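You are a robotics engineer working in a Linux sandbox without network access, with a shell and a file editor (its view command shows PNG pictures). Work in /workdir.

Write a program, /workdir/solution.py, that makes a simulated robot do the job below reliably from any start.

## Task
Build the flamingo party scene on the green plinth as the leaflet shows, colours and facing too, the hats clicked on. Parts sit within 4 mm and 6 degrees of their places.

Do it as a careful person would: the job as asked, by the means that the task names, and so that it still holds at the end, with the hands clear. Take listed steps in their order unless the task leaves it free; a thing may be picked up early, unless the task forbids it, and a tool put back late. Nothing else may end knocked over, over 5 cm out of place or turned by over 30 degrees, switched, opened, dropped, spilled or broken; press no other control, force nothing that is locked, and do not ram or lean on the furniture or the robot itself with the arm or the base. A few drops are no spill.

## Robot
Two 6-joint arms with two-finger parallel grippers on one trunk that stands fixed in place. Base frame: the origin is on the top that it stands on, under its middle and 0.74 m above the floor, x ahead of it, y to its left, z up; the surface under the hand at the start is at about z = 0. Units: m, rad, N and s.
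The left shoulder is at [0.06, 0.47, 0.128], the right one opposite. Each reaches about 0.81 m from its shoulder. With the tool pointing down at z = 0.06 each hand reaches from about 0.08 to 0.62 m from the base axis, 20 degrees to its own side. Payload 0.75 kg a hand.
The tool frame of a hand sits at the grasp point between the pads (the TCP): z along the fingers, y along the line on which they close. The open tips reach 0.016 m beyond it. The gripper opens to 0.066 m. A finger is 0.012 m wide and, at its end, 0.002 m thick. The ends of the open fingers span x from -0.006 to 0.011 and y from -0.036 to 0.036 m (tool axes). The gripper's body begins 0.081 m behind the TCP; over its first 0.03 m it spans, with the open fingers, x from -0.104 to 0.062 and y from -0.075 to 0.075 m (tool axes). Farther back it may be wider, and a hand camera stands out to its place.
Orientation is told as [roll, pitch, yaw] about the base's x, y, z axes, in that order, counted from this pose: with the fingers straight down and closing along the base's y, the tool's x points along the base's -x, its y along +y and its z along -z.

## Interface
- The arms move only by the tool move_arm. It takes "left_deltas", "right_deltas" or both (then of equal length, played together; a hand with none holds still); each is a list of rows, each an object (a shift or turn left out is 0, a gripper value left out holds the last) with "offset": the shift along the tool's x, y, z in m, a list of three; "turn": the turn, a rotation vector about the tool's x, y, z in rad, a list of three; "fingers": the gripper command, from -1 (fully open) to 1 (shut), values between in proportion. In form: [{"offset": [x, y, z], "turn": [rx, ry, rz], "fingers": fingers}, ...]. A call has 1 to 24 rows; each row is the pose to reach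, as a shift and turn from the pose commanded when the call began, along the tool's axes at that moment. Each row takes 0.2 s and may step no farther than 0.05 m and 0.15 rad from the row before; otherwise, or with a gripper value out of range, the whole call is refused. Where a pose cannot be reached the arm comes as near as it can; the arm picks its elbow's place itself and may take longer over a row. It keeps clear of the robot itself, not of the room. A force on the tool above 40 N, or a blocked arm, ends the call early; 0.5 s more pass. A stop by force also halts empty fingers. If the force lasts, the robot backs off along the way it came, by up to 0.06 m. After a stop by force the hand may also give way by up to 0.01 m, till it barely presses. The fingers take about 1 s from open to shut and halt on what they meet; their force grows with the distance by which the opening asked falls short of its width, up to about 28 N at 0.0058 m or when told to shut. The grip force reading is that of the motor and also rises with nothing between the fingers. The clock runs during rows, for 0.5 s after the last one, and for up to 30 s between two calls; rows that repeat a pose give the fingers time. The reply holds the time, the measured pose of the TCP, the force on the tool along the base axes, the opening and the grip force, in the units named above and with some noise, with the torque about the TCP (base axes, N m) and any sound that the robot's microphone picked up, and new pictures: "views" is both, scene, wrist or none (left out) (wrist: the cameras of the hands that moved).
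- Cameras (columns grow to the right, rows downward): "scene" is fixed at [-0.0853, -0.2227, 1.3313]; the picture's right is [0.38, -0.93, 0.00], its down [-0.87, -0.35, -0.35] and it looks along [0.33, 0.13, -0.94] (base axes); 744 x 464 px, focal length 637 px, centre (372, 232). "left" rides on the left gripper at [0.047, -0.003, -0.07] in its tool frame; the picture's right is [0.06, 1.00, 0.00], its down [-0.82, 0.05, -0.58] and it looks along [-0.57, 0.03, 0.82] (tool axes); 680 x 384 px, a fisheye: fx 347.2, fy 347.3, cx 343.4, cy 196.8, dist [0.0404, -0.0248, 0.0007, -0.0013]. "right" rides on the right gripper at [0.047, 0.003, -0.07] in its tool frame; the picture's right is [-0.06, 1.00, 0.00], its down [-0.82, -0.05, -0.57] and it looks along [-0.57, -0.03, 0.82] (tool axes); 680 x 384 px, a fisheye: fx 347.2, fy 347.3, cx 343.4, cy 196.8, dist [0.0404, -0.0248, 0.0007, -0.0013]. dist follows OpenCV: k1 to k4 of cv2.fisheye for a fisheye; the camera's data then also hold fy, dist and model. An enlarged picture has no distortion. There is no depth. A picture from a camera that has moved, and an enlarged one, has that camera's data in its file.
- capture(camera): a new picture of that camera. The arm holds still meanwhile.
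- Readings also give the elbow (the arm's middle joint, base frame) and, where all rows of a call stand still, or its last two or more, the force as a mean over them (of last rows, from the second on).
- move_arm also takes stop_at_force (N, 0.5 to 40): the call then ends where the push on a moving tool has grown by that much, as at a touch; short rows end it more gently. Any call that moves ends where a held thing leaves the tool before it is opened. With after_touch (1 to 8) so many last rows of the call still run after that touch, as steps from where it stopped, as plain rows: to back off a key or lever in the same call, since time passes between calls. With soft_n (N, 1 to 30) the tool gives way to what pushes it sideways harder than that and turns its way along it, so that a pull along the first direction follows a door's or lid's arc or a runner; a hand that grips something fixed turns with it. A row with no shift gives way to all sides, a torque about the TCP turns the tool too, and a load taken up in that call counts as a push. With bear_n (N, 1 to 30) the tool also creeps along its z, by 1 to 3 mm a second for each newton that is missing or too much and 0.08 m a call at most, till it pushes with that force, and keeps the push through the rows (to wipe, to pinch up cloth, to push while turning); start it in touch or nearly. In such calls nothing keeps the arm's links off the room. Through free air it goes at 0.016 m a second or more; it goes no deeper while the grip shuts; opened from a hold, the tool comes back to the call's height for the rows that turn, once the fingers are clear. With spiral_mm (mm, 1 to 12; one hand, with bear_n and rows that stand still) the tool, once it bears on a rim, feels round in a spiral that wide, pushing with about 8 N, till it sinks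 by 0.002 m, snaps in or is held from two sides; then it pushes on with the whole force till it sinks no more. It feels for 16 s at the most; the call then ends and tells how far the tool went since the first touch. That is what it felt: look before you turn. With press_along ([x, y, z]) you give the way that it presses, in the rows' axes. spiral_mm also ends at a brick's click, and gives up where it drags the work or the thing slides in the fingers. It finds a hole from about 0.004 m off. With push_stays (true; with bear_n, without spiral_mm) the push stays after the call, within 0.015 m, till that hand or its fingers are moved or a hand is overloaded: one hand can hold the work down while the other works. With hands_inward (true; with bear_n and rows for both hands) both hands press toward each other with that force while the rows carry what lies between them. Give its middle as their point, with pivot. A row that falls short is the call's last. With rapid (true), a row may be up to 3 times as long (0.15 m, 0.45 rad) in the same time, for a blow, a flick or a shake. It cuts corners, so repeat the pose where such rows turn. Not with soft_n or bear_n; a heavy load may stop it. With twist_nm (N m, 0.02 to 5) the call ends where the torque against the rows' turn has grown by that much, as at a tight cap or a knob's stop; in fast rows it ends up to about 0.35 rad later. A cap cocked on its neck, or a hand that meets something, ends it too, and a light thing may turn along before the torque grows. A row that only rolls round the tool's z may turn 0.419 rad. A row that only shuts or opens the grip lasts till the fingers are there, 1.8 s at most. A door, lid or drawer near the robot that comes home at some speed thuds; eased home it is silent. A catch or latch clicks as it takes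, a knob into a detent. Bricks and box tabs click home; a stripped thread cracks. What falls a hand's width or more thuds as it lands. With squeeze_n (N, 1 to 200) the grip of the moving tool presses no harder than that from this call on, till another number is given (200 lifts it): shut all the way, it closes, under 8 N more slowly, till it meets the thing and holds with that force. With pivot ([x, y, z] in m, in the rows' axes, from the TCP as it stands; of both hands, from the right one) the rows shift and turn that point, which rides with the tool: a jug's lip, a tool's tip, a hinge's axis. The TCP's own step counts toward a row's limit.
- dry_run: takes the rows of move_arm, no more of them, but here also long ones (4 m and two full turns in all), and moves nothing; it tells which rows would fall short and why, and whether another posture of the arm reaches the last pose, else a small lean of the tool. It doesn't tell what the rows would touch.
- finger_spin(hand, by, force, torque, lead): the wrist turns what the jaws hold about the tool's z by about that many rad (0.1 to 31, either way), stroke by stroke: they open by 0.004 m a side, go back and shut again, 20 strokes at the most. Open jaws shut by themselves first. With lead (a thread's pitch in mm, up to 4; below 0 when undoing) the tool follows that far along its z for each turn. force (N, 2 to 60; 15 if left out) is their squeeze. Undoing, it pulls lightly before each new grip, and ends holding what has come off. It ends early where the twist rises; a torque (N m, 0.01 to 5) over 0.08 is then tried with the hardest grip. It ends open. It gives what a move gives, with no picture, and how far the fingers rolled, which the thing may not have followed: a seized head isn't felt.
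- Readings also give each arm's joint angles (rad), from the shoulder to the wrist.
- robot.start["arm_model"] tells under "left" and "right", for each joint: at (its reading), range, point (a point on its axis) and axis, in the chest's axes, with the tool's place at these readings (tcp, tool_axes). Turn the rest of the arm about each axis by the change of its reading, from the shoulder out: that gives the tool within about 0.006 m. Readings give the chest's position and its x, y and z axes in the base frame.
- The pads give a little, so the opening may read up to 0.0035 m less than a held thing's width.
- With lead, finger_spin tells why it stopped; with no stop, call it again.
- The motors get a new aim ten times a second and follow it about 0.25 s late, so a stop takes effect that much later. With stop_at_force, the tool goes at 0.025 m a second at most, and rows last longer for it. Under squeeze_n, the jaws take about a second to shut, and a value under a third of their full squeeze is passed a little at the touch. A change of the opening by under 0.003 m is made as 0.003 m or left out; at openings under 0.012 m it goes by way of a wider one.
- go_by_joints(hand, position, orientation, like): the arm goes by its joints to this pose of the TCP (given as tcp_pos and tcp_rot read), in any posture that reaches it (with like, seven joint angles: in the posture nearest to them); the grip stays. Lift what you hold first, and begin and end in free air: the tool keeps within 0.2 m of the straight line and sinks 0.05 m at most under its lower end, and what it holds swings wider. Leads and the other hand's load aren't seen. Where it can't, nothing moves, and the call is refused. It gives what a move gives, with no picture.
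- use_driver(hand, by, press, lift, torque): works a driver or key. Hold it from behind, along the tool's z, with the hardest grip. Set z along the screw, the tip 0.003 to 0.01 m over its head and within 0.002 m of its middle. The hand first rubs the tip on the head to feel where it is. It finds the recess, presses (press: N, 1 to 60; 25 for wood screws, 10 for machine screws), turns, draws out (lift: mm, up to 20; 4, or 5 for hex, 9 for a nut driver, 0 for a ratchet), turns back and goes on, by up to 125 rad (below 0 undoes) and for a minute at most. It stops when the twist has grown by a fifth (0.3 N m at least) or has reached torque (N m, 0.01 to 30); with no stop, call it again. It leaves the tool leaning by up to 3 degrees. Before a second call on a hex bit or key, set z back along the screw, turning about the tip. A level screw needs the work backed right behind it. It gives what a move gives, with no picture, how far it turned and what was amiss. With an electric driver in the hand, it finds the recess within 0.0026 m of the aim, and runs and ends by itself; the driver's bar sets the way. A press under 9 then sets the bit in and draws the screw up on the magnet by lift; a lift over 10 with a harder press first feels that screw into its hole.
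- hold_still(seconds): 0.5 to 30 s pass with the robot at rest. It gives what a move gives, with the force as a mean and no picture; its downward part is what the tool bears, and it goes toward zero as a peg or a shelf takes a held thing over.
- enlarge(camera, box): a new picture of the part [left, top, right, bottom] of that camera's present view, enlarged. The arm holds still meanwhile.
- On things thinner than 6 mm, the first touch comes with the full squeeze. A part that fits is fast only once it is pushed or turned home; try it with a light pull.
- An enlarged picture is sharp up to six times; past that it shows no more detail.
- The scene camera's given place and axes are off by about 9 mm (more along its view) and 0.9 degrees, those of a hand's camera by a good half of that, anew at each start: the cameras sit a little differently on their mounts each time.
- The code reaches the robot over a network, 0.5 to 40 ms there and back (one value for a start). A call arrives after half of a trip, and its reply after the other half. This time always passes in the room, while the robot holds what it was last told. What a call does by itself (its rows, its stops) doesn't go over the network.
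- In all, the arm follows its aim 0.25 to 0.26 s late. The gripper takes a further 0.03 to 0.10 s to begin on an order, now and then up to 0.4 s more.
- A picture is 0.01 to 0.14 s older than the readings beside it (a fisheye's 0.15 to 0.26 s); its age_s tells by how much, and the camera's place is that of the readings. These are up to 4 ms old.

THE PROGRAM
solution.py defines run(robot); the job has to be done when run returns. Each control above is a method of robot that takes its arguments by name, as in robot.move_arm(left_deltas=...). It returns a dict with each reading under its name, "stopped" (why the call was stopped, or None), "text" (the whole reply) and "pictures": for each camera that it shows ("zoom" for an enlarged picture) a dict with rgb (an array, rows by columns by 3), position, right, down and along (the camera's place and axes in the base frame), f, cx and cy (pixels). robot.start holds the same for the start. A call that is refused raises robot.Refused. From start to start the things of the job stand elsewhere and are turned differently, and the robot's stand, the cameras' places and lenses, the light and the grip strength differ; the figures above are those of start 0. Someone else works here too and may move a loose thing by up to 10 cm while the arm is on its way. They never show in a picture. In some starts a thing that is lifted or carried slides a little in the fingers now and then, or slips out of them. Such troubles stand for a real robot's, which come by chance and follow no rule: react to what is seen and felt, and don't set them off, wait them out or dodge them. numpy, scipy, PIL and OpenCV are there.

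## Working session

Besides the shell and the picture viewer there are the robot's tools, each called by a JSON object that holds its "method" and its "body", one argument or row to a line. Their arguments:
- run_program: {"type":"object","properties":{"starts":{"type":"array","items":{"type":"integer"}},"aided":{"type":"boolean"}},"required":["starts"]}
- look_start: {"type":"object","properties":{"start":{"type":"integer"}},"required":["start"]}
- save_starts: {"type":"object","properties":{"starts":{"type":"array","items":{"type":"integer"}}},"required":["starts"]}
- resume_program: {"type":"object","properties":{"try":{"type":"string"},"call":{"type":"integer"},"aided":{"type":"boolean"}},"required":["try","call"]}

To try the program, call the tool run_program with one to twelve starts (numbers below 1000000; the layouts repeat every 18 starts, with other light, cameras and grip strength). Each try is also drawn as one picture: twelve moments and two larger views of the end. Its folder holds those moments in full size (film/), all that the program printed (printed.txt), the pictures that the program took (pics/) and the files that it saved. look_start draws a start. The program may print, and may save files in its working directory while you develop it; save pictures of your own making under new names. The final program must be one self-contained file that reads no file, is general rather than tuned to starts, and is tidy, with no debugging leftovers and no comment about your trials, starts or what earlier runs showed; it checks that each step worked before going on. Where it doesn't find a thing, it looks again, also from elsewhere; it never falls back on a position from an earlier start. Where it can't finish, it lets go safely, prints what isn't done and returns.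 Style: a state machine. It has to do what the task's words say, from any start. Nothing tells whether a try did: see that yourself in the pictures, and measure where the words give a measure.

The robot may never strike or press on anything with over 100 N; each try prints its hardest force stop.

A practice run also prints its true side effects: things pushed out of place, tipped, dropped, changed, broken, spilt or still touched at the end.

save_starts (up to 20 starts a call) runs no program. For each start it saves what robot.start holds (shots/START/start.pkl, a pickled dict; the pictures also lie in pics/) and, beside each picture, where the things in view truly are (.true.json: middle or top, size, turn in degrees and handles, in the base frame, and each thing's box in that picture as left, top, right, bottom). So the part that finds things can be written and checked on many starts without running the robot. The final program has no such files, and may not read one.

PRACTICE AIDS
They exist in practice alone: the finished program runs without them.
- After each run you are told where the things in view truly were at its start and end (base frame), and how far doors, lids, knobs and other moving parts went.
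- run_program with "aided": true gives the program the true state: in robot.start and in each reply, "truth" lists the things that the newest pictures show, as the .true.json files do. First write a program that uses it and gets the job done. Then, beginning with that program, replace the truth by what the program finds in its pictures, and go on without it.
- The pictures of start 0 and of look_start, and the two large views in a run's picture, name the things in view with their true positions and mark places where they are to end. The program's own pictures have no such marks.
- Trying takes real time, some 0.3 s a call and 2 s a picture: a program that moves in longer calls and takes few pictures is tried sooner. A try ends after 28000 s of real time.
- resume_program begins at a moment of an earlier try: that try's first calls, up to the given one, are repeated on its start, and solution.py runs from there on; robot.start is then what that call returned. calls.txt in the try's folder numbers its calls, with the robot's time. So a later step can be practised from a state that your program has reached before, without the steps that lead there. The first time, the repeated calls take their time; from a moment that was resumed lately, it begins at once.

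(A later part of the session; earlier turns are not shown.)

```bash
cd /workdir && cat src/g_*.py src/h_*.py
```

```text
# ------------------------------------------------------------- seeing the parts

def outline(shape, T, view, spacing):
    """Points on the shape's outline in the view, the way that it runs there, and their pieces."""
    corners = apply(T, shape.corners)
    pixels = view.project(corners).astype("f4")
    hulls = [cv2.convexHull(flat, returnPoints=False)[:, 0] + start
             for flat, start in zip(np.split(pixels, shape.starts), np.r_[0, shape.starts])]
    a, b = np.concatenate(hulls), np.concatenate([np.roll(hull, -1) for hull in hulls])
    owner = np.repeat(np.arange(len(hulls)), [len(hull) for hull in hulls])
    lengths = norm(pixels[b] - pixels[a], axis=1) + 1e-6
    normals = (pixels[b] - pixels[a])[:, ::-1] * [1, -1] / lengths[:, None]
    ends = np.cumsum(lengths)
    stations = np.arange(0, ends[-1], max(spacing, ends[-1] / 400))
    edge = np.searchsorted(ends, stations)
    share = ((ends[edge] - stations) / lengths[edge])[:, None]
    points = share * corners[a[edge]] + (1 - share) * corners[b[edge]]
    beside = share * pixels[a[edge]] + (1 - share) * pixels[b[edge]] + 1.5 * normals[edge]
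    beyond = beside @ normals.T - np.sum(pixels[a] * normals, 1)
    free = (np.maximum.reduceat(beyond, np.flatnonzero(np.diff(owner, prepend=-1)), axis=1) > 0).all(1)
    return points[free], unit(corners[b] - corners[a])[edge[free]], owner[edge[free]]


def find_edges(part, T, view, obstacles, reach):
    """Looks across the outline for the part's edges. Gives the outline's points, the normals of the
    planes of sight through them, how far along these the edges lie, how clear they are, and the count."""
    size = view.pixel_size(apply(T, part.shape.heart)[0])
    points, tangents, owner = outline(part.shape, T, view, max(1.2 * MM / size, 2.5))
    wanted = np.array([bit(part.paint(p.paint)) if p.paint else 0 for p in part.shape.pieces])[owner]
    rays = unit(points - view.eye)
    planes = unit(np.cross(tangents, rays))
    keep = (wanted > 0) & view.sees(points - 3 * MM * rays, obstacles)
    points, tangents, planes, wanted = points[keep], tangents[keep], planes[keep], wanted[keep]
    pixels, normals = image_normals(view, points, tangents, planes)
    scale = np.sum((view.project(points + 1e-4 * planes) - pixels) * normals, 1) / 1e-4
    reach = int(np.clip(np.ceil(reach / size), 2, 30))
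    steps, colours = scan_lines(view, pixels, normals, reach)
    slope = 2 * norm(ndimage.gaussian_filter1d(colours, 1.5, axis=1, order=1), axis=2)
    painted = paints_of(colours) & wanted[:, None] > 0
    within, without = np.roll(painted, 3, 1) | np.roll(painted, 5, 1), np.roll(painted, -4, 1)
    score = np.sqrt(slope) * within * np.where(without, 0.25, 1) * np.exp(-0.5 * (steps / reach) ** 2)
    score *= (slope >= np.roll(slope, 1, 1)) & (slope >= np.roll(slope, -1, 1)) & (slope > 4)
    shift, i, _ = strongest(steps, slope, score)
    n = np.arange(len(i))
    good = score[n, i] > np.where(wanted & (bit("wood") | bit("beige")), 0.3, 1.5)
    clarity = np.where(without[n, i], np.minimum(slope[n, i] / 20, 1), 1)
    return points[good], planes[good], (shift / scale)[good], clarity[good], len(points)


@dataclass
class Fit:
    T: np.ndarray
    doubt: np.ndarray   # covariance of a shift and a turn about the part's heart, in base axes
    support: float      # the share of the outline that lies on edges
    shifts: np.ndarray  # how far off the part appears in each view


def fit_outline(part, T, views, obstacles, reaches=(5, 3, 1.5), slack=(6 * MM, 0.15)):
    """Moves the part till its outline lies on the views' edges. Each view may be off by its play."""
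    prior = np.diag(np.repeat(slack, 3) ** -2.0)
    moved_by, view_shifts = np.zeros(6), np.zeros((len(views), 3))
    for reach in reaches:
        pivot = apply(T, part.shape.heart)[0]
        found = [find_edges(part, shifted(T, shift), view, obstacles, reach * MM)
                 for view, shift in zip(views, view_shifts)]
        which = np.repeat(np.arange(len(views)), [len(f[0]) for f in found])
        points, planes, distances, clarity = (np.concatenate([f[k] for f in found]) for k in range(4))
        noise = np.array([0.15 * MM + 0.5 * view.pixel_size(pivot) for view in views])[which]
        J = np.zeros((len(points), len(views) + 2, 3))
        J[:, 0], J[:, 1] = planes, np.cross(points - pivot, planes)
        J[np.arange(len(points)), which + 2] = planes
        J = J.reshape(len(points), 3 * len(views) + 6)
        stiffness = block_diag(prior, *(np.eye(3) / view.play ** 2 for view in views))
        now, step = np.r_[moved_by, view_shifts.ravel()], np.zeros(J.shape[1])
        for leniency in (0.5, 0.25, 0.12, 0.06, 0.0):
            spread = noise + leniency * reach * MM
            weights = 0.3 * clarity / (noise ** 2 * (1 + ((distances - J @ step) / spread) ** 2) ** 2)
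            information = (J.T * weights) @ J + stiffness
            step = np.linalg.solve(information, J.T @ (weights * distances) - stiffness @ now)
        T = pose(pivot) @ from_twist(step[:6]) @ pose(-pivot) @ T
        moved_by, view_shifts = moved_by + step[:6], view_shifts + step[6:].reshape(-1, 3)
    on_edges = clarity @ (np.abs(distances - J @ step) < 2 * noise)
    return Fit(T, inv(information)[:6, :6], on_edges / (10 + sum(f[4] for f in found)), view_shifts)


def likeness(part, poses, views, obstacles):
    """For each pose, the share of the part's marks that show their paint."""
    shape = part.shape
    points, normals = apply(poses, shape.mark_points), shape.mark_normals @ np.swapaxes(poses[..., :3, :3], -1, -2)
    wanted = np.array([bit(part.paint(mark[2])) for mark in shape.marks])
    hits, looks = 0.5, 1.0
    for view in views:
        facing = np.sum(normals * unit(view.eye - points), -1)
        shown = ((facing > 0.35) | (facing == 0)) & view.sees(points, obstacles)
        hits = hits + (shown & (view.lookup(points, view.paints) & wanted > 0)).sum(-1)
        looks = looks + shown.sum(-1)
    return hits / looks


def find_spots(colour, views, obstacles):
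    """The middles of thick things of the colour, the thickest first."""
    points, depths = [np.zeros((0, 3))], []
    for view in views:
        ribbon = int(view.lens["f"] / (34 if colour in ("teal", "blue") else 70)) | 1
        mask = cv2.medianBlur((view.paints & bit(colour) > 0).astype("u1"), 3)
        mask = cv2.morphologyEx(mask, cv2.MORPH_CLOSE, np.ones((ribbon, ribbon)))
        cv2.drawContours(mask, cv2.findContours(mask, cv2.RETR_EXTERNAL, cv2.CHAIN_APPROX_SIMPLE)[0], -1, 1, -1)
        depth = cv2.GaussianBlur(cv2.distanceTransform(mask, cv2.DIST_L2, 3), (5, 5), 0)
        depths.append(depth)
        peaks = ((depth > 2) & (depth == cv2.dilate(depth, np.ones((15, 15))))).astype("u1")
        for pixel in cv2.connectedComponentsWithStats(peaks)[3][1:]:
            line = view.at_height(pixel, np.arange(0.004, 0.135, 0.002)[:, None])
            radius = depth[int(pixel[1]), int(pixel[0])] * view.pixel_size(line)
            points.append(line[(radius > 2.5 * MM) & (radius < 16 * MM) & (norm(line - view.eye, axis=1) < 0.6)])
    points = np.concatenate(points)
    points = points[gaps(obstacles, points) > 1 * MM]

    def thickness(places):
        total, seen, count = 0.0, 0, 0.5
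        for view, depth in zip(views, depths):
            shown = view.covers(places) & (norm(places - view.eye, axis=-1) < 0.55)
            radius = np.minimum(view.lookup(places, depth) * view.pixel_size(places), 11 * MM) * shown
            total, seen, count = total + radius, seen + (radius > 1.5 * MM), count + shown
        return total / count * (seen >= 2)

    spots, scores = [], thickness(points)
    nudges = np.stack(combinations(*[np.arange(-4, 5, 2) * MM] * 3), -1)
    while len(spots) < 12 and scores.max(initial=0) > 1.8 * MM:
        start = points[scores.argmax()]
        around = thickness(start + nudges)
        weights = np.maximum(around - 0.85 * around.max(), 0)
        spots.append(start + weights @ nudges / weights.sum())
        scores[norm(points - start, axis=1) < 19 * MM] = 0
    return spots


def resting_poses(shape, spot):
    """The ways that a part may stand or lie with its heart at the spot."""
    if shape.turns == 0:
        count = 72 if shape.height > 0.05 else 24
        yaw, lean, roll = combinations(np.arange(count) * 360 / count, (60, 72, 82, 92, 103), 0)
        yaw, lean, roll = np.r_[0, yaw], np.r_[0, lean], np.r_[0, roll]
    else:
        ways = ((0, 0), (180, 0), (90, 0)) if shape.turns == 4 else ((0, 0), (90, 0), (-90, 0), (65, 0), (-65, 0))
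        yaw, way = combinations(np.arange(0, 360, 10), np.arange(len(ways)))
        lean, roll = np.array(ways)[way].T
    return pose(spot) @ turn(2, yaw * DEG) @ turn(1, lean * DEG) @ turn(2, roll * DEG) @ pose(-shape.heart)


def shows_text(T, views):
    """Whether the backdrop's front, at the pose T, has the lettering on it."""
    y, z = combinations(np.arange(-34, 35), np.arange(137, 157))
    patch = apply(T, np.c_[0 * y - 2, y, z] * MM)
    facing = [view for view in views if view.covers(patch).all()]
    if not facing:
        return True
    view = max(facing, key=lambda v: abs(unit(v.eye - patch[0]) @ T[:3, 0]) / v.pixel_size(patch[0]))
    dark, usual = np.percentile(view.sample(view.project(patch))[:, 1], (4, 70))
    return (dark < 0.82 * usual) == ((view.eye - patch[0]) @ T[:3, 0] < 0)


# ---------------------------------------------------------------- the scene

MAT_TOP, RACK_TOP, CLUTTER_TOP = 6 * MM, 22 * MM, 75 * MM


def votes(views, points, *paints):
    """How many views cover each point, and how many of them show each of the paints there."""
    counts = np.zeros((1 + len(paints),) + points.shape[:-1], "u1")
    for view in views:
        shown = view.covers(points) & (norm(points - view.eye, axis=-1) < 0.5)
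        bits = view.lookup(points, view.paints)
        counts += np.array([shown] + [shown & (bits & paint > 0) for paint in paints])
    return counts


def blocks(mask, cell, corner, top, least_area, trim=1):
    """Boxes that stand on the table under the mask's large patches."""
    mask = cv2.morphologyEx(mask.astype("u1"), cv2.MORPH_CLOSE, np.ones((3, 3)))
    mask = cv2.morphologyEx(mask, cv2.MORPH_OPEN, np.ones((11, 11)))
    found = [np.zeros((0, 16))]
    for contour in cv2.findContours(mask, cv2.RETR_EXTERNAL, cv2.CHAIN_APPROX_NONE)[0]:
        if cv2.contourArea(contour) * cell ** 2 > least_area:
            points = contour[:, 0, ::-1] * cell + corner
            angle = cv2.minAreaRect(points.astype("f4"))[2] * DEG
            low, high = np.percentile(points @ turn(2, angle)[:2, :2], (trim, 100 - trim), axis=0)
            T = turn(2, angle) @ pose(np.r_[(low + high) / 2, top / 2])
            found.append(box(T, np.r_[high - low + cell, top] / 2))
    return np.vstack(found)


def find_leaflet(views, plinth):
    """The leaning plane behind the plinth in which the views agree on the leaflet's green drawings."""
    across, up = combinations(np.arange(-0.3, 0.3, 0.008), np.arange(0.03, 0.36, 0.008))
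    sheet = np.c_[0 * up, across, up]
    views = [view for view in views if view.T[:3, 2] @ plinth[:3, 0] > 0.1]

    def plane(foot, lean):
        return plinth @ pose((foot, 0, -PLINTH_TOP)) @ turn(1, lean)

    def agreement(place):
        seen, green = votes(views, apply(plane(*place), sheet), bit("green")).astype(float)
        return np.sum(green * (green - 1)) / (np.sum(green * (seen - 1)) + 100)

    best = max(itertools.product(np.arange(0.14, 0.32, 0.02), np.arange(0.1, 0.6, 0.15)), key=agreement)
    for step in (0.01, 0.005):
        best = max((np.add(best, (i * step, j * step * 8)) for i in (-1, 0, 1) for j in (-1, 0, 1)), key=agreement)
    seen, green = votes(views, apply(plane(*best), sheet), bit("green"))
    drawn = across[(green > 1) & (green > 0.5 * seen)]
    left, right = (drawn.max() + 0.05, drawn.min() - 0.05) if len(drawn) > 50 else (0.3, -0.3)
    return box(plane(*best) @ pose((0.05, (left + right) / 2, 0.2)), (0.052, (left - right) / 2, 0.22))


class Scene:
    """What is known about the table: the plinth, the furniture and the parts."""

    def __init__(self, plinth, views):
        self.plinth, self.parts = plinth, kit()
        cell, corner = 2.5 * MM, np.array([0.08, -0.5])
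        x, y = np.meshgrid(np.arange(0.08, 0.6, cell), np.arange(-0.5, 0.5, cell), indexing="ij")
        self.leaflet = find_leaflet(views, plinth)
        table = np.dstack([x, y, 0 * x])
        in_front = (table - self.leaflet[0, :3]) @ self.leaflet[0, 3:12:3] < -0.055
        seen, dark, white = votes(views, table + MAT_TOP * Z, bit("dark"), bit("white"))
        self.mat = blocks((seen > 0) & (white < 0.5 * seen) & (dark > white) & in_front, cell, corner, MAT_TOP, 0.04)
        seen, wood, ground = votes(views, table + RACK_TOP * Z, bit("wood"), bit("dark") | bit("green"))
        self.racks = blocks((wood > 0.3 * seen) & (ground < 0.15 * seen) & (wood > 1), cell, corner, RACK_TOP, 0.008, 9)
        seen, cloth = votes(views, table + 0.04 * Z, bit("yellow") | bit("blue") | bit("teal"))
        clutter = blocks(cloth > 0.4 * seen, cell, corner, CLUTTER_TOP, 0.004)
        clutter[:, 12:14] += 0.006
        room = [box(pose((1.72, 0, 0)), (1, 2, 2)), capsule(0 * Z, 1.3 * Z, 0.055)]
        room += [box(pose((0, y, 0)), (2, 1, 2)) for y in (-1.63, 1.63)]
        room += [box(pose(foot * [1, 1, 0]), (0.1, 0.1, 0.03)) for foot in SHOULDERS.values()]
        self.surroundings = np.vstack([self.leaflet, clutter, *room])

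    @property
    def floors(self):
        slab = box(self.plinth @ pose(-PLINTH_TOP / 2 * Z), (*PLINTH_HALF, PLINTH_TOP / 2))
        return np.vstack([box(pose(-0.1 * Z), (2, 2, 0.1)), self.mat, self.racks, slab])

    @property
    def furniture(self):
        return np.r_[self.floors, self.surroundings]

    def find_studs(self, views):
        """The small wooden studs that stand on the mat."""
        for mat in self.mat:
            x, y = np.meshgrid(*(np.arange(0.02 - half, half - 0.02, 1.5 * MM) for half in mat[12:14]), indexing="ij")
            points = apply(pose(mat[:3], mat[3:12].reshape(3, 3)), np.dstack([x, y, 0 * x + 7 * MM]))
            seen, wood = votes(views, points, bit("wood"))
            clear = gaps(np.r_[self.floors[2:], self.things()], points) > 8 * MM
            labels, count = ndimage.label((wood > 0.4 * seen) & (wood > 1) & clear)
            for stud in (points[labels == k + 1] for k in range(count)):
                if 6 < len(stud) < 30 and np.ptp(stud, axis=0).max() < 9 * MM:
                    middle = stud.mean(0)
                    self.surroundings = np.r_[self.surroundings, capsule(middle - 4 * MM * Z, middle + 3 * MM * Z, 2 * MM)]

    def things(self, *without):
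        """The parts that are known to be somewhere, as obstacles."""
        return np.vstack([np.zeros((0, 16))] + [moved(part.T, part.shape.boxes) for part in self.parts
                                                if part.T is not None and part not in without])

    def obstacles(self, *without):
        return np.r_[self.furniture, self.things(*without)]

    def mouth(self, part):
        return (part.bearer.T if part.bearer else self.plinth) @ part.seat

    def goal(self, part):
        return self.mouth(part) @ pose(-part.shape.depth * Z)

    def grounded(self, part):
        """The part's pose, lifted out of the floor where it was seen a little too low."""
        sunk = -gaps(self.floors, apply(part.T, part.shape.corners)).min()
        return shifted(part.T, sunk * Z) if 0 < sunk < 4 * MM else part.T

    def could_rest(self, shape, poses, leeway):
        """Whether a part at each pose would touch something below without lying in it."""
        balls = apply(poses, shape.balls[:, :3])
        clear = gaps(self.floors, balls, shape.balls[:, 3], 0.05)
        plugged = (poses[..., 2, 2] > 0.97) & (np.abs(poses[..., 2, 3] - 10 * MM) < 4 * MM + leeway)
        return plugged | ((clear.min(-1) > -leeway) & (clear.min(-1) < leeway + 0.012))

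    def try_at(self, part, spot, views):
        """The pose at the spot in which the part looks most like the views, and how much it does."""
        others = self.obstacles(part, *(p for p in self.parts if p.T is not None and norm(p.heart - spot) < 0.012))
        views = [view for view in views if view.sees(spot + 0.008 * unit(view.eye - spot), others)]
        views = sorted(views, key=lambda view: view.pixel_size(spot))[:7]
        poses = resting_poses(part.shape, spot)
        poses = poses[self.could_rest(part.shape, poses, 7 * MM)]
        best = (0.0, None)
        if len(views) < 2 or not len(poses):
            return best
        scores = likeness(part, poses, views, self.floors) + 0.3 * (poses[:, 2, 2] > 0.99)
        for _ in range(4):
            if scores.max() < max(0.55, best[0]):
                break
            first = poses[scores.argmax()]
            T = fit_outline(part, first, views, others, (6, 4, 3), (5 * MM, 0.07)).T
            fit = fit_outline(part, T, views, others, (2.5, 1.5))
            if self.could_rest(part.shape, fit.T, 4 * MM):
                best = max(best, (likeness(part, fit.T, views, others) * fit.support, fit.T), key=lambda b: b[0])
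            alike = [0, 2] if part.shape.turns == 1 else [2]
            scores[(np.sum(poses[:, :3, alike] * first[:3, alike], 1) > np.cos(20 * DEG)).all(1)] = 0
        return best

    def try_in_racks(self, part, views):
        """The backdrop has no telling colour: it is looked for standing anywhere in a rack."""
        others, poses = self.obstacles(part), []
        for rack in self.racks:
            for k in (0, 1):
                x, y = combinations(np.arange(-rack[12 + k], rack[12 + k], 0.005), np.arange(-0.02, 0.021, 0.005))
                foot = pose((*rack[:2], RACK_TOP - part.shape.depth), rack[3:12].reshape(3, 3))
                poses += list(foot @ turn(2, k * np.pi / 2) @ pose(np.c_[x, y, 0 * x]))
        if not poses:
            return 0.0, None
        T = poses[likeness(part, np.array(poses), views, others).argmax()]
        views = [view for view in views if view.covers(apply(T, part.shape.heart))[0]]
        if len(views) < 2:
            return 0.0, None
        fit = fit_outline(part, T, views, others, (6, 4, 2.5, 2), (5 * MM, 0.04))
        return 1.5 * fit.support, fit.T if shows_text(fit.T, views) else fit.T @ turn(2, np.pi)

    def find(self, parts, views):
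        """Looks for the parts in the views. Those that aren't found are left without a pose."""
        for part in parts:
            part.lose()
        for colour in sorted({part.colour for part in parts}, reverse=True):
            wanted = [part for part in parts if part.colour == colour]
            unlike = [part for part in self.parts if part.colour != colour]
            if colour == "beige":
                trials = [(*self.try_in_racks(part, views), part) for part in wanted]
            else:
                spots = [spot for spot in find_spots(colour, views, self.furniture)
                         if gaps(self.things(*unlike), spot[None])[0] > 3 * MM]
                trials = [(*self.try_at(part, spot, views), part) for part in wanted for spot in spots]
            for score, T, part in sorted(trials, key=lambda trial: -trial[0]):
                if T is not None and part.T is None:
                    heart = apply(T, part.shape.heart)
                    if gaps(self.things(*unlike), heart)[0] > 2 * MM:
                        if score > 0.35:
                            part.T = self.tidied(part.shape, T)
                            log("found", str(part), float(score), 1000 * part.heart, part.T[:3, 2])
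                        elif part.lost_at is None:
                            part.lost_at = heart[0]

    def tidied(self, shape, T):
        """Of the poses that look the same: a lying round part's level one, a bunch's that faces the front."""
        if shape.turns == 0:
            return pose(T[:3, 3], frame(T[:3, 2], -Z if T[2, 2] < 0.95 else X))
        return T @ turn(2, np.pi) if shape.kind == "bunch" and T[:3, 0] @ self.plinth[:3, 0] < 0 else T

    def move_plinth(self, plinth):
        for part in self.parts:
            if part.seated:
                part.T = plinth @ inv(self.plinth) @ part.T
        self.plinth = plinth

    def register(self, views):
        """Follows the plinth's small shifts by its rims in close views, and sets the views' poses by them."""
        things, cameras = self.things() + 1.5 * MM * np.eye(16)[15], {}
        for view in views:
            rims = apply(self.plinth, RIMS)
            usable = view.sees(rims + 0.5 * MM * Z, things)
            if usable.sum() > 15:
                size = view.pixel_size(rims[usable]).mean()
                reaches = [int(np.clip(reach * MM / size, 2, 50)) for reach in (7, 3.5, 2, 1, 0.5)]
                T, _, count = fit_camera(view, inv(self.plinth) @ view.T, reaches, usable,
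                                         np.repeat([3 * MM, 0.006], 3))
                if count > max(12, 0.3 * usable.sum()):
                    cameras[view] = T
        if cameras:
            drift = np.mean([to_twist(inv(self.plinth) @ view.T @ inv(T)) for view, T in cameras.items()], 0)
            self.move_plinth(self.plinth @ from_twist(drift * [1, 1, 0, 0, 0, 1]))
        for view, T in cameras.items():
            view.T, view.play = self.plinth @ T, 0.15 * MM
        return len(cameras)
```

```bash
cd /workdir && cat src/i_*.py src/j_*.py
```

```text
# ---------------------------------------------------------------- planning

FREE = 14 * MM      # the room that a hand keeps in transit
LIFT = 20 * MM      # how far a part goes straight up from where it is taken
FOREARM_RADII = np.array([0.08, 0.05, 0.05, 0.05, 0.05])
RANDOM = np.random.default_rng(0)


@dataclass
class Hand:
    """An arm with its fingers so far open, carrying balls (in the tool frame) past obstacles."""
    arm: Arm
    obstacles: np.ndarray
    opening: float = OPEN
    load: np.ndarray = None

    def gaps(self, q, horizon=0.025):
        """The room around each ball of the hand and the forearm; none where the joints can't go."""
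        q = np.atleast_2d(q)
        balls = hand_balls(round(self.opening, 3))
        room = np.full((len(q), len(balls) + 6), -1.0)
        able = joint_room(q - self.arm.offsets) > 0
        elbow, wrist, tool = forward(self.arm.side, q[able])
        centres = apply(self.arm.base @ tool, balls[:, :3])
        forearm = np.linspace(elbow, wrist, 6, axis=1)[:, :5]
        shoulder, radii = SHOULDERS[self.arm.side], balls[:, 3]
        own = np.c_[off_line(centres[:, -25:-4], wrist[:, None], elbow[:, None]) - radii[-25:-4] - 0.04,
                    off_line(centres[:, ::3], shoulder * [1, 1, 0], shoulder * [1, 1, 0.9]) - radii[::3] - 0.108,
                    off_line(centres[:, -25:], shoulder, elbow[:, None]) - radii[-25:] - 0.066]
        others = gaps(self.arm.other.boxes(), centres, balls[:, 3] + 0.012, horizon)
        room[able] = np.c_[np.minimum(gaps(self.obstacles, centres, balls[:, 3], horizon), others),
                           gaps(np.r_[self.obstacles, self.arm.other.boxes()], forearm, FOREARM_RADII, horizon),
                           np.where(own.min(1, initial=1) > 0, horizon, -1)]
        return room

    def load_gaps(self, q, obstacles):
        if self.load is None:
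            return np.full(len(q), 1.0)
        return gaps(obstacles, apply(self.arm.tool_at(q), self.load[:, :3]), self.load[:, 3]).min(1)

    def room(self, q):
        q = np.atleast_2d(q)
        return np.minimum(self.gaps(q).min(1), self.load_gaps(q, np.r_[self.obstacles, self.arm.other.boxes()]))

    def way_out(self, T, rise=0.0):
        """Joint angles from the tool pose straight up by the rise, then straight on into free air."""
        ways = []
        for direction in (Z, -T[:3, 2], unit(Z - T[:3, 2])):
            distances = np.arange(0, 0.22, 0.008)[:, None]
            shifts = np.minimum(distances, rise) * Z + np.maximum(distances - rise, 0) * direction
            q = self.arm.joints_for(shifted(T, shifts))
            hand, load = self.gaps(q).min(1), self.load_gaps(q, self.obstacles)
            free = np.flatnonzero((np.minimum(hand, load) > FREE + 3 * MM) & (distances[:, 0] > 0.03))
            if len(free) and np.abs(np.diff(q[:free[0] + 1], axis=0)).max() < 0.2:
                end = free[0] + 1
                rising = distances[:end, 0] <= rise
                tight = np.minimum(hand[:end], np.where(rising, 1, load[:end]))
                if tight.min() > min(hand[0], 2 * MM) - 1 * MM:
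                    ways.append((np.exp(-tight / (4 * MM)).sum() + 0.03 * end, q[:end]))
        return min(ways, key=lambda way: way[0])[1] if ways else None

    def passable(self, a, b):
        count = 3 + int(np.abs(b - a) @ [0.7, 0.7, 0.5, 0.25, 0.3, 0.12] / 0.014)
        room = self.room(np.linspace(a, b, count))
        from_end = np.minimum(np.arange(count), np.arange(count)[::-1])
        return (room > np.minimum(FREE, min(room[0], room[-1]) - 2 * MM + 1.5 * MM * from_end))[1:-1].all()

    def route(self, start, goal):
        """Corners of a free path in joint space, found by lazy search among likely and random stops."""
        if self.passable(start, goal):
            return [goal]
        ends = np.array([start, goal])
        shifts = np.array([Z * h for h in (0.04, 0.09, 0.16)] + [(-0.06, 0, 0.05)])[:, None]
        stops = np.vstack([*self.arm.joints_for(shifted(self.arm.tool_at(ends), shifts)), rest_joints(self.arm),
                           *(q + [0, -back, 0, 0, 0, 0] for q in (start, goal, ends.mean(0)) for back in (0.25, 0.6))])
        nodes, verdicts = ends, {(0, 1): False}
        for _ in range(4):
            nodes = np.r_[nodes, stops[self.room(stops) > FREE]]
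            lengths = (np.abs(nodes[:, None] - nodes) * [3, 3, 2, 1, 1, 1]).max(-1) + 0.3
            for _ in range(40):
                for edge in (edge for edge, good in verdicts.items() if not good):
                    lengths[edge] = lengths[edge[::-1]] = np.inf
                before = dijkstra(lengths, indices=1, return_predecessors=True)[1]
                path = [0]
                while before[path[-1]] >= 0:
                    path.append(before[path[-1]])
                if path[-1] != 1:
                    break
                for edge in map(tuple, np.sort(np.c_[path[:-1], path[1:]])):
                    if edge not in verdicts:
                        verdicts[edge] = self.passable(*nodes[list(edge)])
                    if not verdicts[edge]:
                        break
                else:
                    return list(nodes[path[1:]])
            stops = nodes[RANDOM.integers(len(nodes), size=16)] + RANDOM.normal(0, 0.25, (16, 6))
        return None

    def go(self, goal, *then, hold=1):
        route = self.route(self.arm.q, goal)
        if route is None:
            raise Setback(f"the {self.arm.side} arm found no free path")
        self.arm.follow(*route, *then, hold=hold)


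def rest_joints(arm):
    return arm.joints_for(pose(SHOULDERS[arm.side] * [1, 0.9, 0] + [0.17, 0, 0.3], FINGERS_DOWN))


def viewpoints(arm, obstacles, sights, screens, elevations, distances, count=2):
    """Joint angles from which the hand's camera sees the sights past the screens, from several sides."""
    azimuth, elevation, distance, roll = combinations(np.arange(0, 360, 15) * DEG, np.array(elevations) * DEG,
                                                      distances, (0, -0.7, 0.7))
    q = arm.sighting(sights.mean(0), azimuth, elevation, distance, roll)
    able = np.flatnonzero(joint_room(q - arm.offsets) > 0.05)
    hand = Hand(arm, obstacles)
    able = able[hand.room(q[able]) > FREE + 4 * MM]
    q, rays = q[able], heading(azimuth, -elevation)[able]
    eyes = (arm.tool_at(q) @ arm.mount)[:, None, :3, 3]
    shown = 1 - hidden(np.r_[screens, arm.other.boxes()], eyes, sights + 3 * MM * unit(eyes - sights)).mean(1)
    cost = (6 * (1 - shown) + 4 * distance[able] + 0.3 * np.abs(roll[able]) + np.where(shown < 0.3, 50, 0)
            + 1.5 * np.abs(elevation[able] - elevations[0] * DEG) + 0.3 * np.exp(-joint_room(q) / 0.2))
    crossing = norm(np.cross(rays[:, None], rays), axis=-1)
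    travel = 0.25 * np.abs(q[:, None] - q).max(-1)
    pairs = cost[:, None] + cost + travel + 0.12 * np.abs(q - arm.q).max(-1)[:, None] + 1.2 / (crossing + 0.05)
    for _ in range(6):
        if not len(q) or pairs.min() > 40:
            break
        i, j = np.unravel_index(pairs.argmin(), pairs.shape)
        first = hand.route(arm.q, q[i])
        if first and hand.route(q[i], q[j]):
            return [q[i], q[j]][:count]
        alike = np.abs(q - q[j if first else i]).max(1) < 0.25
        pairs[alike], pairs[:, alike] = np.inf, np.inf
    raise Setback(f"the {arm.side} hand found nowhere to look from")


@dataclass
class Grip:
    arm: Arm
    G: np.ndarray       # the tool's pose in the part's frame
    width: float
    opening: float
    cost: float = 0.0

    def hand(self, obstacles, shape=None):
        """The hand with open fingers, or with the part between them."""
        if shape is None:
            return Hand(self.arm, obstacles, self.opening)
        return Hand(self.arm, obstacles, self.width, np.c_[apply(inv(self.G), shape.balls[:, :3]), shape.balls[:, 3]])

    def works_at(self, T, shape, obstacles):
        """Whether the hand can come and go at the part's pose T, both with the part and without it."""
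        empty = self.hand(np.r_[obstacles, moved(T, shape.boxes)])
        return (empty.way_out(T @ self.G) is not None
                and self.hand(obstacles, shape).way_out(T @ self.G, LIFT) is not None)

    def best_of(self, poses, obstacles):
        return poses[strain(self.hand(obstacles), poses @ self.G).argmin()]


def strain(hand, T):
    """How awkward each tool pose is; infinite where the hand can't be."""
    q = hand.arm.joints_for(T.reshape(-1, 4, 4))
    room = hand.gaps(q, 0.016)
    spare = np.where(hand_balls(OPEN)[:, 2] > 0, 1.5 * MM, 4 * MM)
    cost = (0.4 * np.exp(-room[:, :len(spare)].clip(0) / spare).sum(1) + 2 * np.exp(-joint_room(q).clip(0) / 0.12)
            + 0.6 * (1 + T[..., 2, 2].ravel()) + 0.15 * np.abs(q[:, 5]) + 1.5 * np.exp((0.45 - q[:, 2]) / 0.3))
    return np.where(room.min(1) > 0, cost, np.inf).reshape(T.shape[:-2])


def seated_poses(goal, shape):
    turns = shape.turns or 24
    return goal @ turn(2, np.arange(turns) * 2 * np.pi / turns)


def grips(arm, shape, T, obstacles, goal=None, skew=0, spare=7):
    """The ways to hold a part that lies at T; given a goal, only those that can seat it there.
    The fingers come with so many mm to spare, turned askew by so many degrees."""
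    found = []
    for spot, width, spin, penalty in shape.holds:
        if skew and (spin is not None or width < 10):
            continue
        spins = np.arange(0, 360, 15) if spin is None else np.array([spin, spin + 180])
        width, tips = width * MM, (13, 10, 8, 6, 4.5, 3) if width > 10 else (13, 7, 4, 2.5)
        spin, tilt, tip = np.meshgrid(spins * DEG, np.arange(-110, 111, 10) * DEG, np.array(tips) * MM, indexing="ij")
        hold = pose(np.r_[0, spot] * MM) @ turn(2, spin)
        reach = pose(axes=FINGERS_DOWN) @ pose((tip - 16 * MM)[..., None] * Z - 2.5 * MM * X)
        G = hold @ turn(0, skew * DEG) @ turn(1, tilt) @ reach
        opening = width + (spare + abs(skew) / 15) * MM
        balls = hand_balls(round(opening if skew else width, 3))
        fits = gaps(shape.boxes, apply(G[0], balls[:, :3]), balls[:, 3], 0.002).min(-1) > -1 * MM
        level = np.abs((T @ G)[..., 2, 1])
        usable = fits & (level < min(level.min() + 0.3, 0.6)) & ((T @ G)[..., 2, 2] < 0.1)
        hand = Hand(arm, obstacles, opening)
        cost = np.full(spin.shape, np.inf)
        cost[usable] = strain(hand, T @ G[usable])
        cost += 2 * level + 0.25 * (13 - tip / MM) + penalty
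        if goal is not None:
            wanted = np.isfinite(cost).any(0)
            seating = strain(hand, seated_poses(goal, shape)[:, None, None] @ G[:1 + (shape.turns == 1), wanted])
            cost[:, wanted] += seating.min(0)
        found += [Grip(arm, G[i], width, opening, cost[i]) for i in zip(*np.nonzero(np.isfinite(cost)))]
    return found


def workable_grips(scene, part, arms, obstacles, **options):
    """The grips that the hand can reach and leave, the best first. After setbacks, others get their turn."""
    T = scene.grounded(part)
    found = [grip for arm in arms for grip in grips(arm, part.shape, T, obstacles, **options)]
    found.sort(key=lambda grip: grip.cost + RANDOM.normal(0, 0.25 * part.setbacks))
    return (grip for grip in found[:40] if grip.works_at(T, part.shape, obstacles))


def direct_grip(scene, part, arms, obstacles):
    """The best grip that takes the part from where it is to its seat, or None."""
    seats = seated_poses(scene.goal(part), part.shape)
    return next((grip for grip in workable_grips(scene, part, arms, obstacles, goal=seats[0])
                 if grip.works_at(grip.best_of(seats, obstacles), part.shape, obstacles)), None)


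def any_grips(scene, part, arms, obstacles):
    """Grips that can lift the part: plain ones first, then askew, then with little room to spare."""
    for spare, skew in itertools.product((7, 4), (0, 25, -25, 45, -45, 60, -60)):
        yield from itertools.islice(workable_grips(scene, part, arms, obstacles, skew=skew, spare=spare), 2)


def free_places(scene, part):
    """Poses in which the part could be put down on the bare table: for each way to turn it, several."""
    T = pose(-part.heart) @ part.T
    if part.shape.turns == 0 and T[2, 2] > 0.5:
        T = turn(1, 83 * DEG) @ pose(-part.shape.heart)
    x, y = combinations(np.arange(0.12, 0.31, 0.04), np.arange(-0.32, 0.33, 0.04))
    low = apply(T, part.shape.corners)[:, 2].min()
    others = np.r_[scene.floors[1:], scene.surroundings, scene.things(part)]
    for yaw in np.arange(0, 360, 30) * DEG:
        places = shifted(turn(2, yaw) @ T, np.c_[x, y, 0 * x - low])
        yield places[gaps(others, apply(places, part.shape.balls[:, :3]), part.shape.balls[:, 3]).min(1) > 0.025]


def easiest_places(scene, part, grip):
    """For each way to turn the held part, the roomy place that the hand reaches best, and with what effort."""
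    for places in free_places(scene, part):
        room = gaps(np.r_[scene.surroundings, scene.things(part)], places[:, :3, 3], horizon=0.1)
        effort = strain(grip.hand(scene.obstacles(part)), places @ grip.G) - 30 * room
        if np.isfinite(effort).any():
            yield effort.min(), places[effort.argmin()]


def indirect_grip(scene, part, arms, obstacles):
    """A grip, and a place to put the part down where it lies better and is out of the way; or None."""
    for grip in any_grips(scene, part, arms, obstacles):
        trials = []
        for effort, place in easiest_places(scene, part, grip):
            later = [g.cost for arm in arms for g in grips(arm, part.shape, place, obstacles, scene.goal(part))]
            trials.append((min(later, default=50) + 0.3 * effort, place))
        for _, place in sorted(trials, key=lambda trial: trial[0]):
            if grip.works_at(place, part.shape, obstacles):
                return grip, place
    return None


# ------------------------------------------------------------------ seating

NEARBY = np.dstack(np.meshgrid(*[np.arange(-35, 36) * 0.1 * MM] * 2, indexing="ij"))


class Landing:
    """Brings a held part's foot into its seat. The joints stick and slip, so the part is made to hover
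    again and again till it hangs right. Then the shoulder alone lowers it, on an arc that is known."""

    def __init__(self, grip, shape, mouth):
        self.arm, self.G, self.shape, self.mouth = grip.arm, grip.G, shape, mouth
        self.belief = (1 + np.sum(NEARBY ** 2, -1) / (0.7 * MM) ** 2) ** -3     # where the seat truly is
        self.lag = np.zeros(6)

    def joints(self, twist):
        return self.arm.joints_for(self.mouth @ from_twist(twist) @ self.G)

    def foot(self, q=None):
        """The foot's shift and turn from the mouth."""
        return to_twist(inv(self.mouth) @ self.arm.tool_at(self.arm.q if q is None else q) @ inv(self.G))

    def swung(self, q, height):
        """The joint angles with the shoulder turned till the foot is at the height."""
        for _ in range(2):
            now, then = self.foot(q + np.outer((0, 1e-3), SHOULDER))[:, 2]
            q = q + SHOULDER * 1e-3 * (height - now) / (then - now)
        return q

    def enters(self, foot):
        """For each place where the seat may be, the chance that the foot enters it."""
        spare = self.shape.play - [abs(foot[5]) * self.shape.span, 0] - np.abs(NEARBY - foot[:2])
        return np.prod(0.5 + 0.5 * np.tanh(spare / (0.2 * MM)), -1)

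    def hover(self):
        """Hovers till the foot hangs over the likeliest place."""
        chances = cv2.filter2D(self.belief, -1, self.enters(np.zeros(6)), borderType=cv2.BORDER_CONSTANT)
        wanted = np.r_[NEARBY.reshape(-1, 2)[chances.argmax()], 0, 0, 0, 0]
        for fussiness in np.linspace(0.85, 0.2, 24):
            q = self.joints(wanted - self.lag * [1, 1, 0, 0, 0, 1])
            self.arm.follow(self.swung(q, 15 * MM), self.swung(q, 6 * MM - self.lag[2]), hold=2)
            foot = self.foot(self.swung(self.arm.q, 0))
            self.lag += 0.5 * (foot - wanted + (self.foot()[2] - 6 * MM) * np.eye(6)[2])
            log("   hover", 1000 * foot, 1000 * self.foot()[2], float(np.sum(self.belief * self.enters(foot)) / chances.max()))
            if np.sum(self.belief * self.enters(foot)) > fussiness * chances.max():
                return foot
        raise Setback("the arm would not come to rest over the seat")

    def touch_down(self):
        """One try; tells whether the foot went in."""
        foot, q = self.hover(), self.arm.q
        slack = np.where(SHOULDER, self.arm.aim, self.arm.aim_for(q, 0))
        lowered = slack + self.swung(q, -4 * MM) - q
        self.arm.send(np.r_[np.linspace(slack, lowered, 4), [lowered]])
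        self.belief *= 1 - 0.9 * self.enters(foot)
        log("  touch", 1000 * foot[[0, 1, 5]], 1000 * self.foot()[:3])
        return self.foot()[2] < -2.2 * MM

    def push(self, depth):
        """Aims the foot straight down to the depth; tells how deep it gets."""
        start = self.foot() * [1, 1, 0, 1, 1, 1]
        self.arm.follow(self.joints(start - depth * np.eye(6)[2]), pace=0.06)
        log("  push", 1000 * depth, 1000 * self.foot(), self.arm.reply[self.arm.side + "_ft_force"], [l for l in self.arm.reply["text"].split("\n") if not l.startswith(("left", "right", "chest", "t:"))])
        return -self.foot()[2]
```

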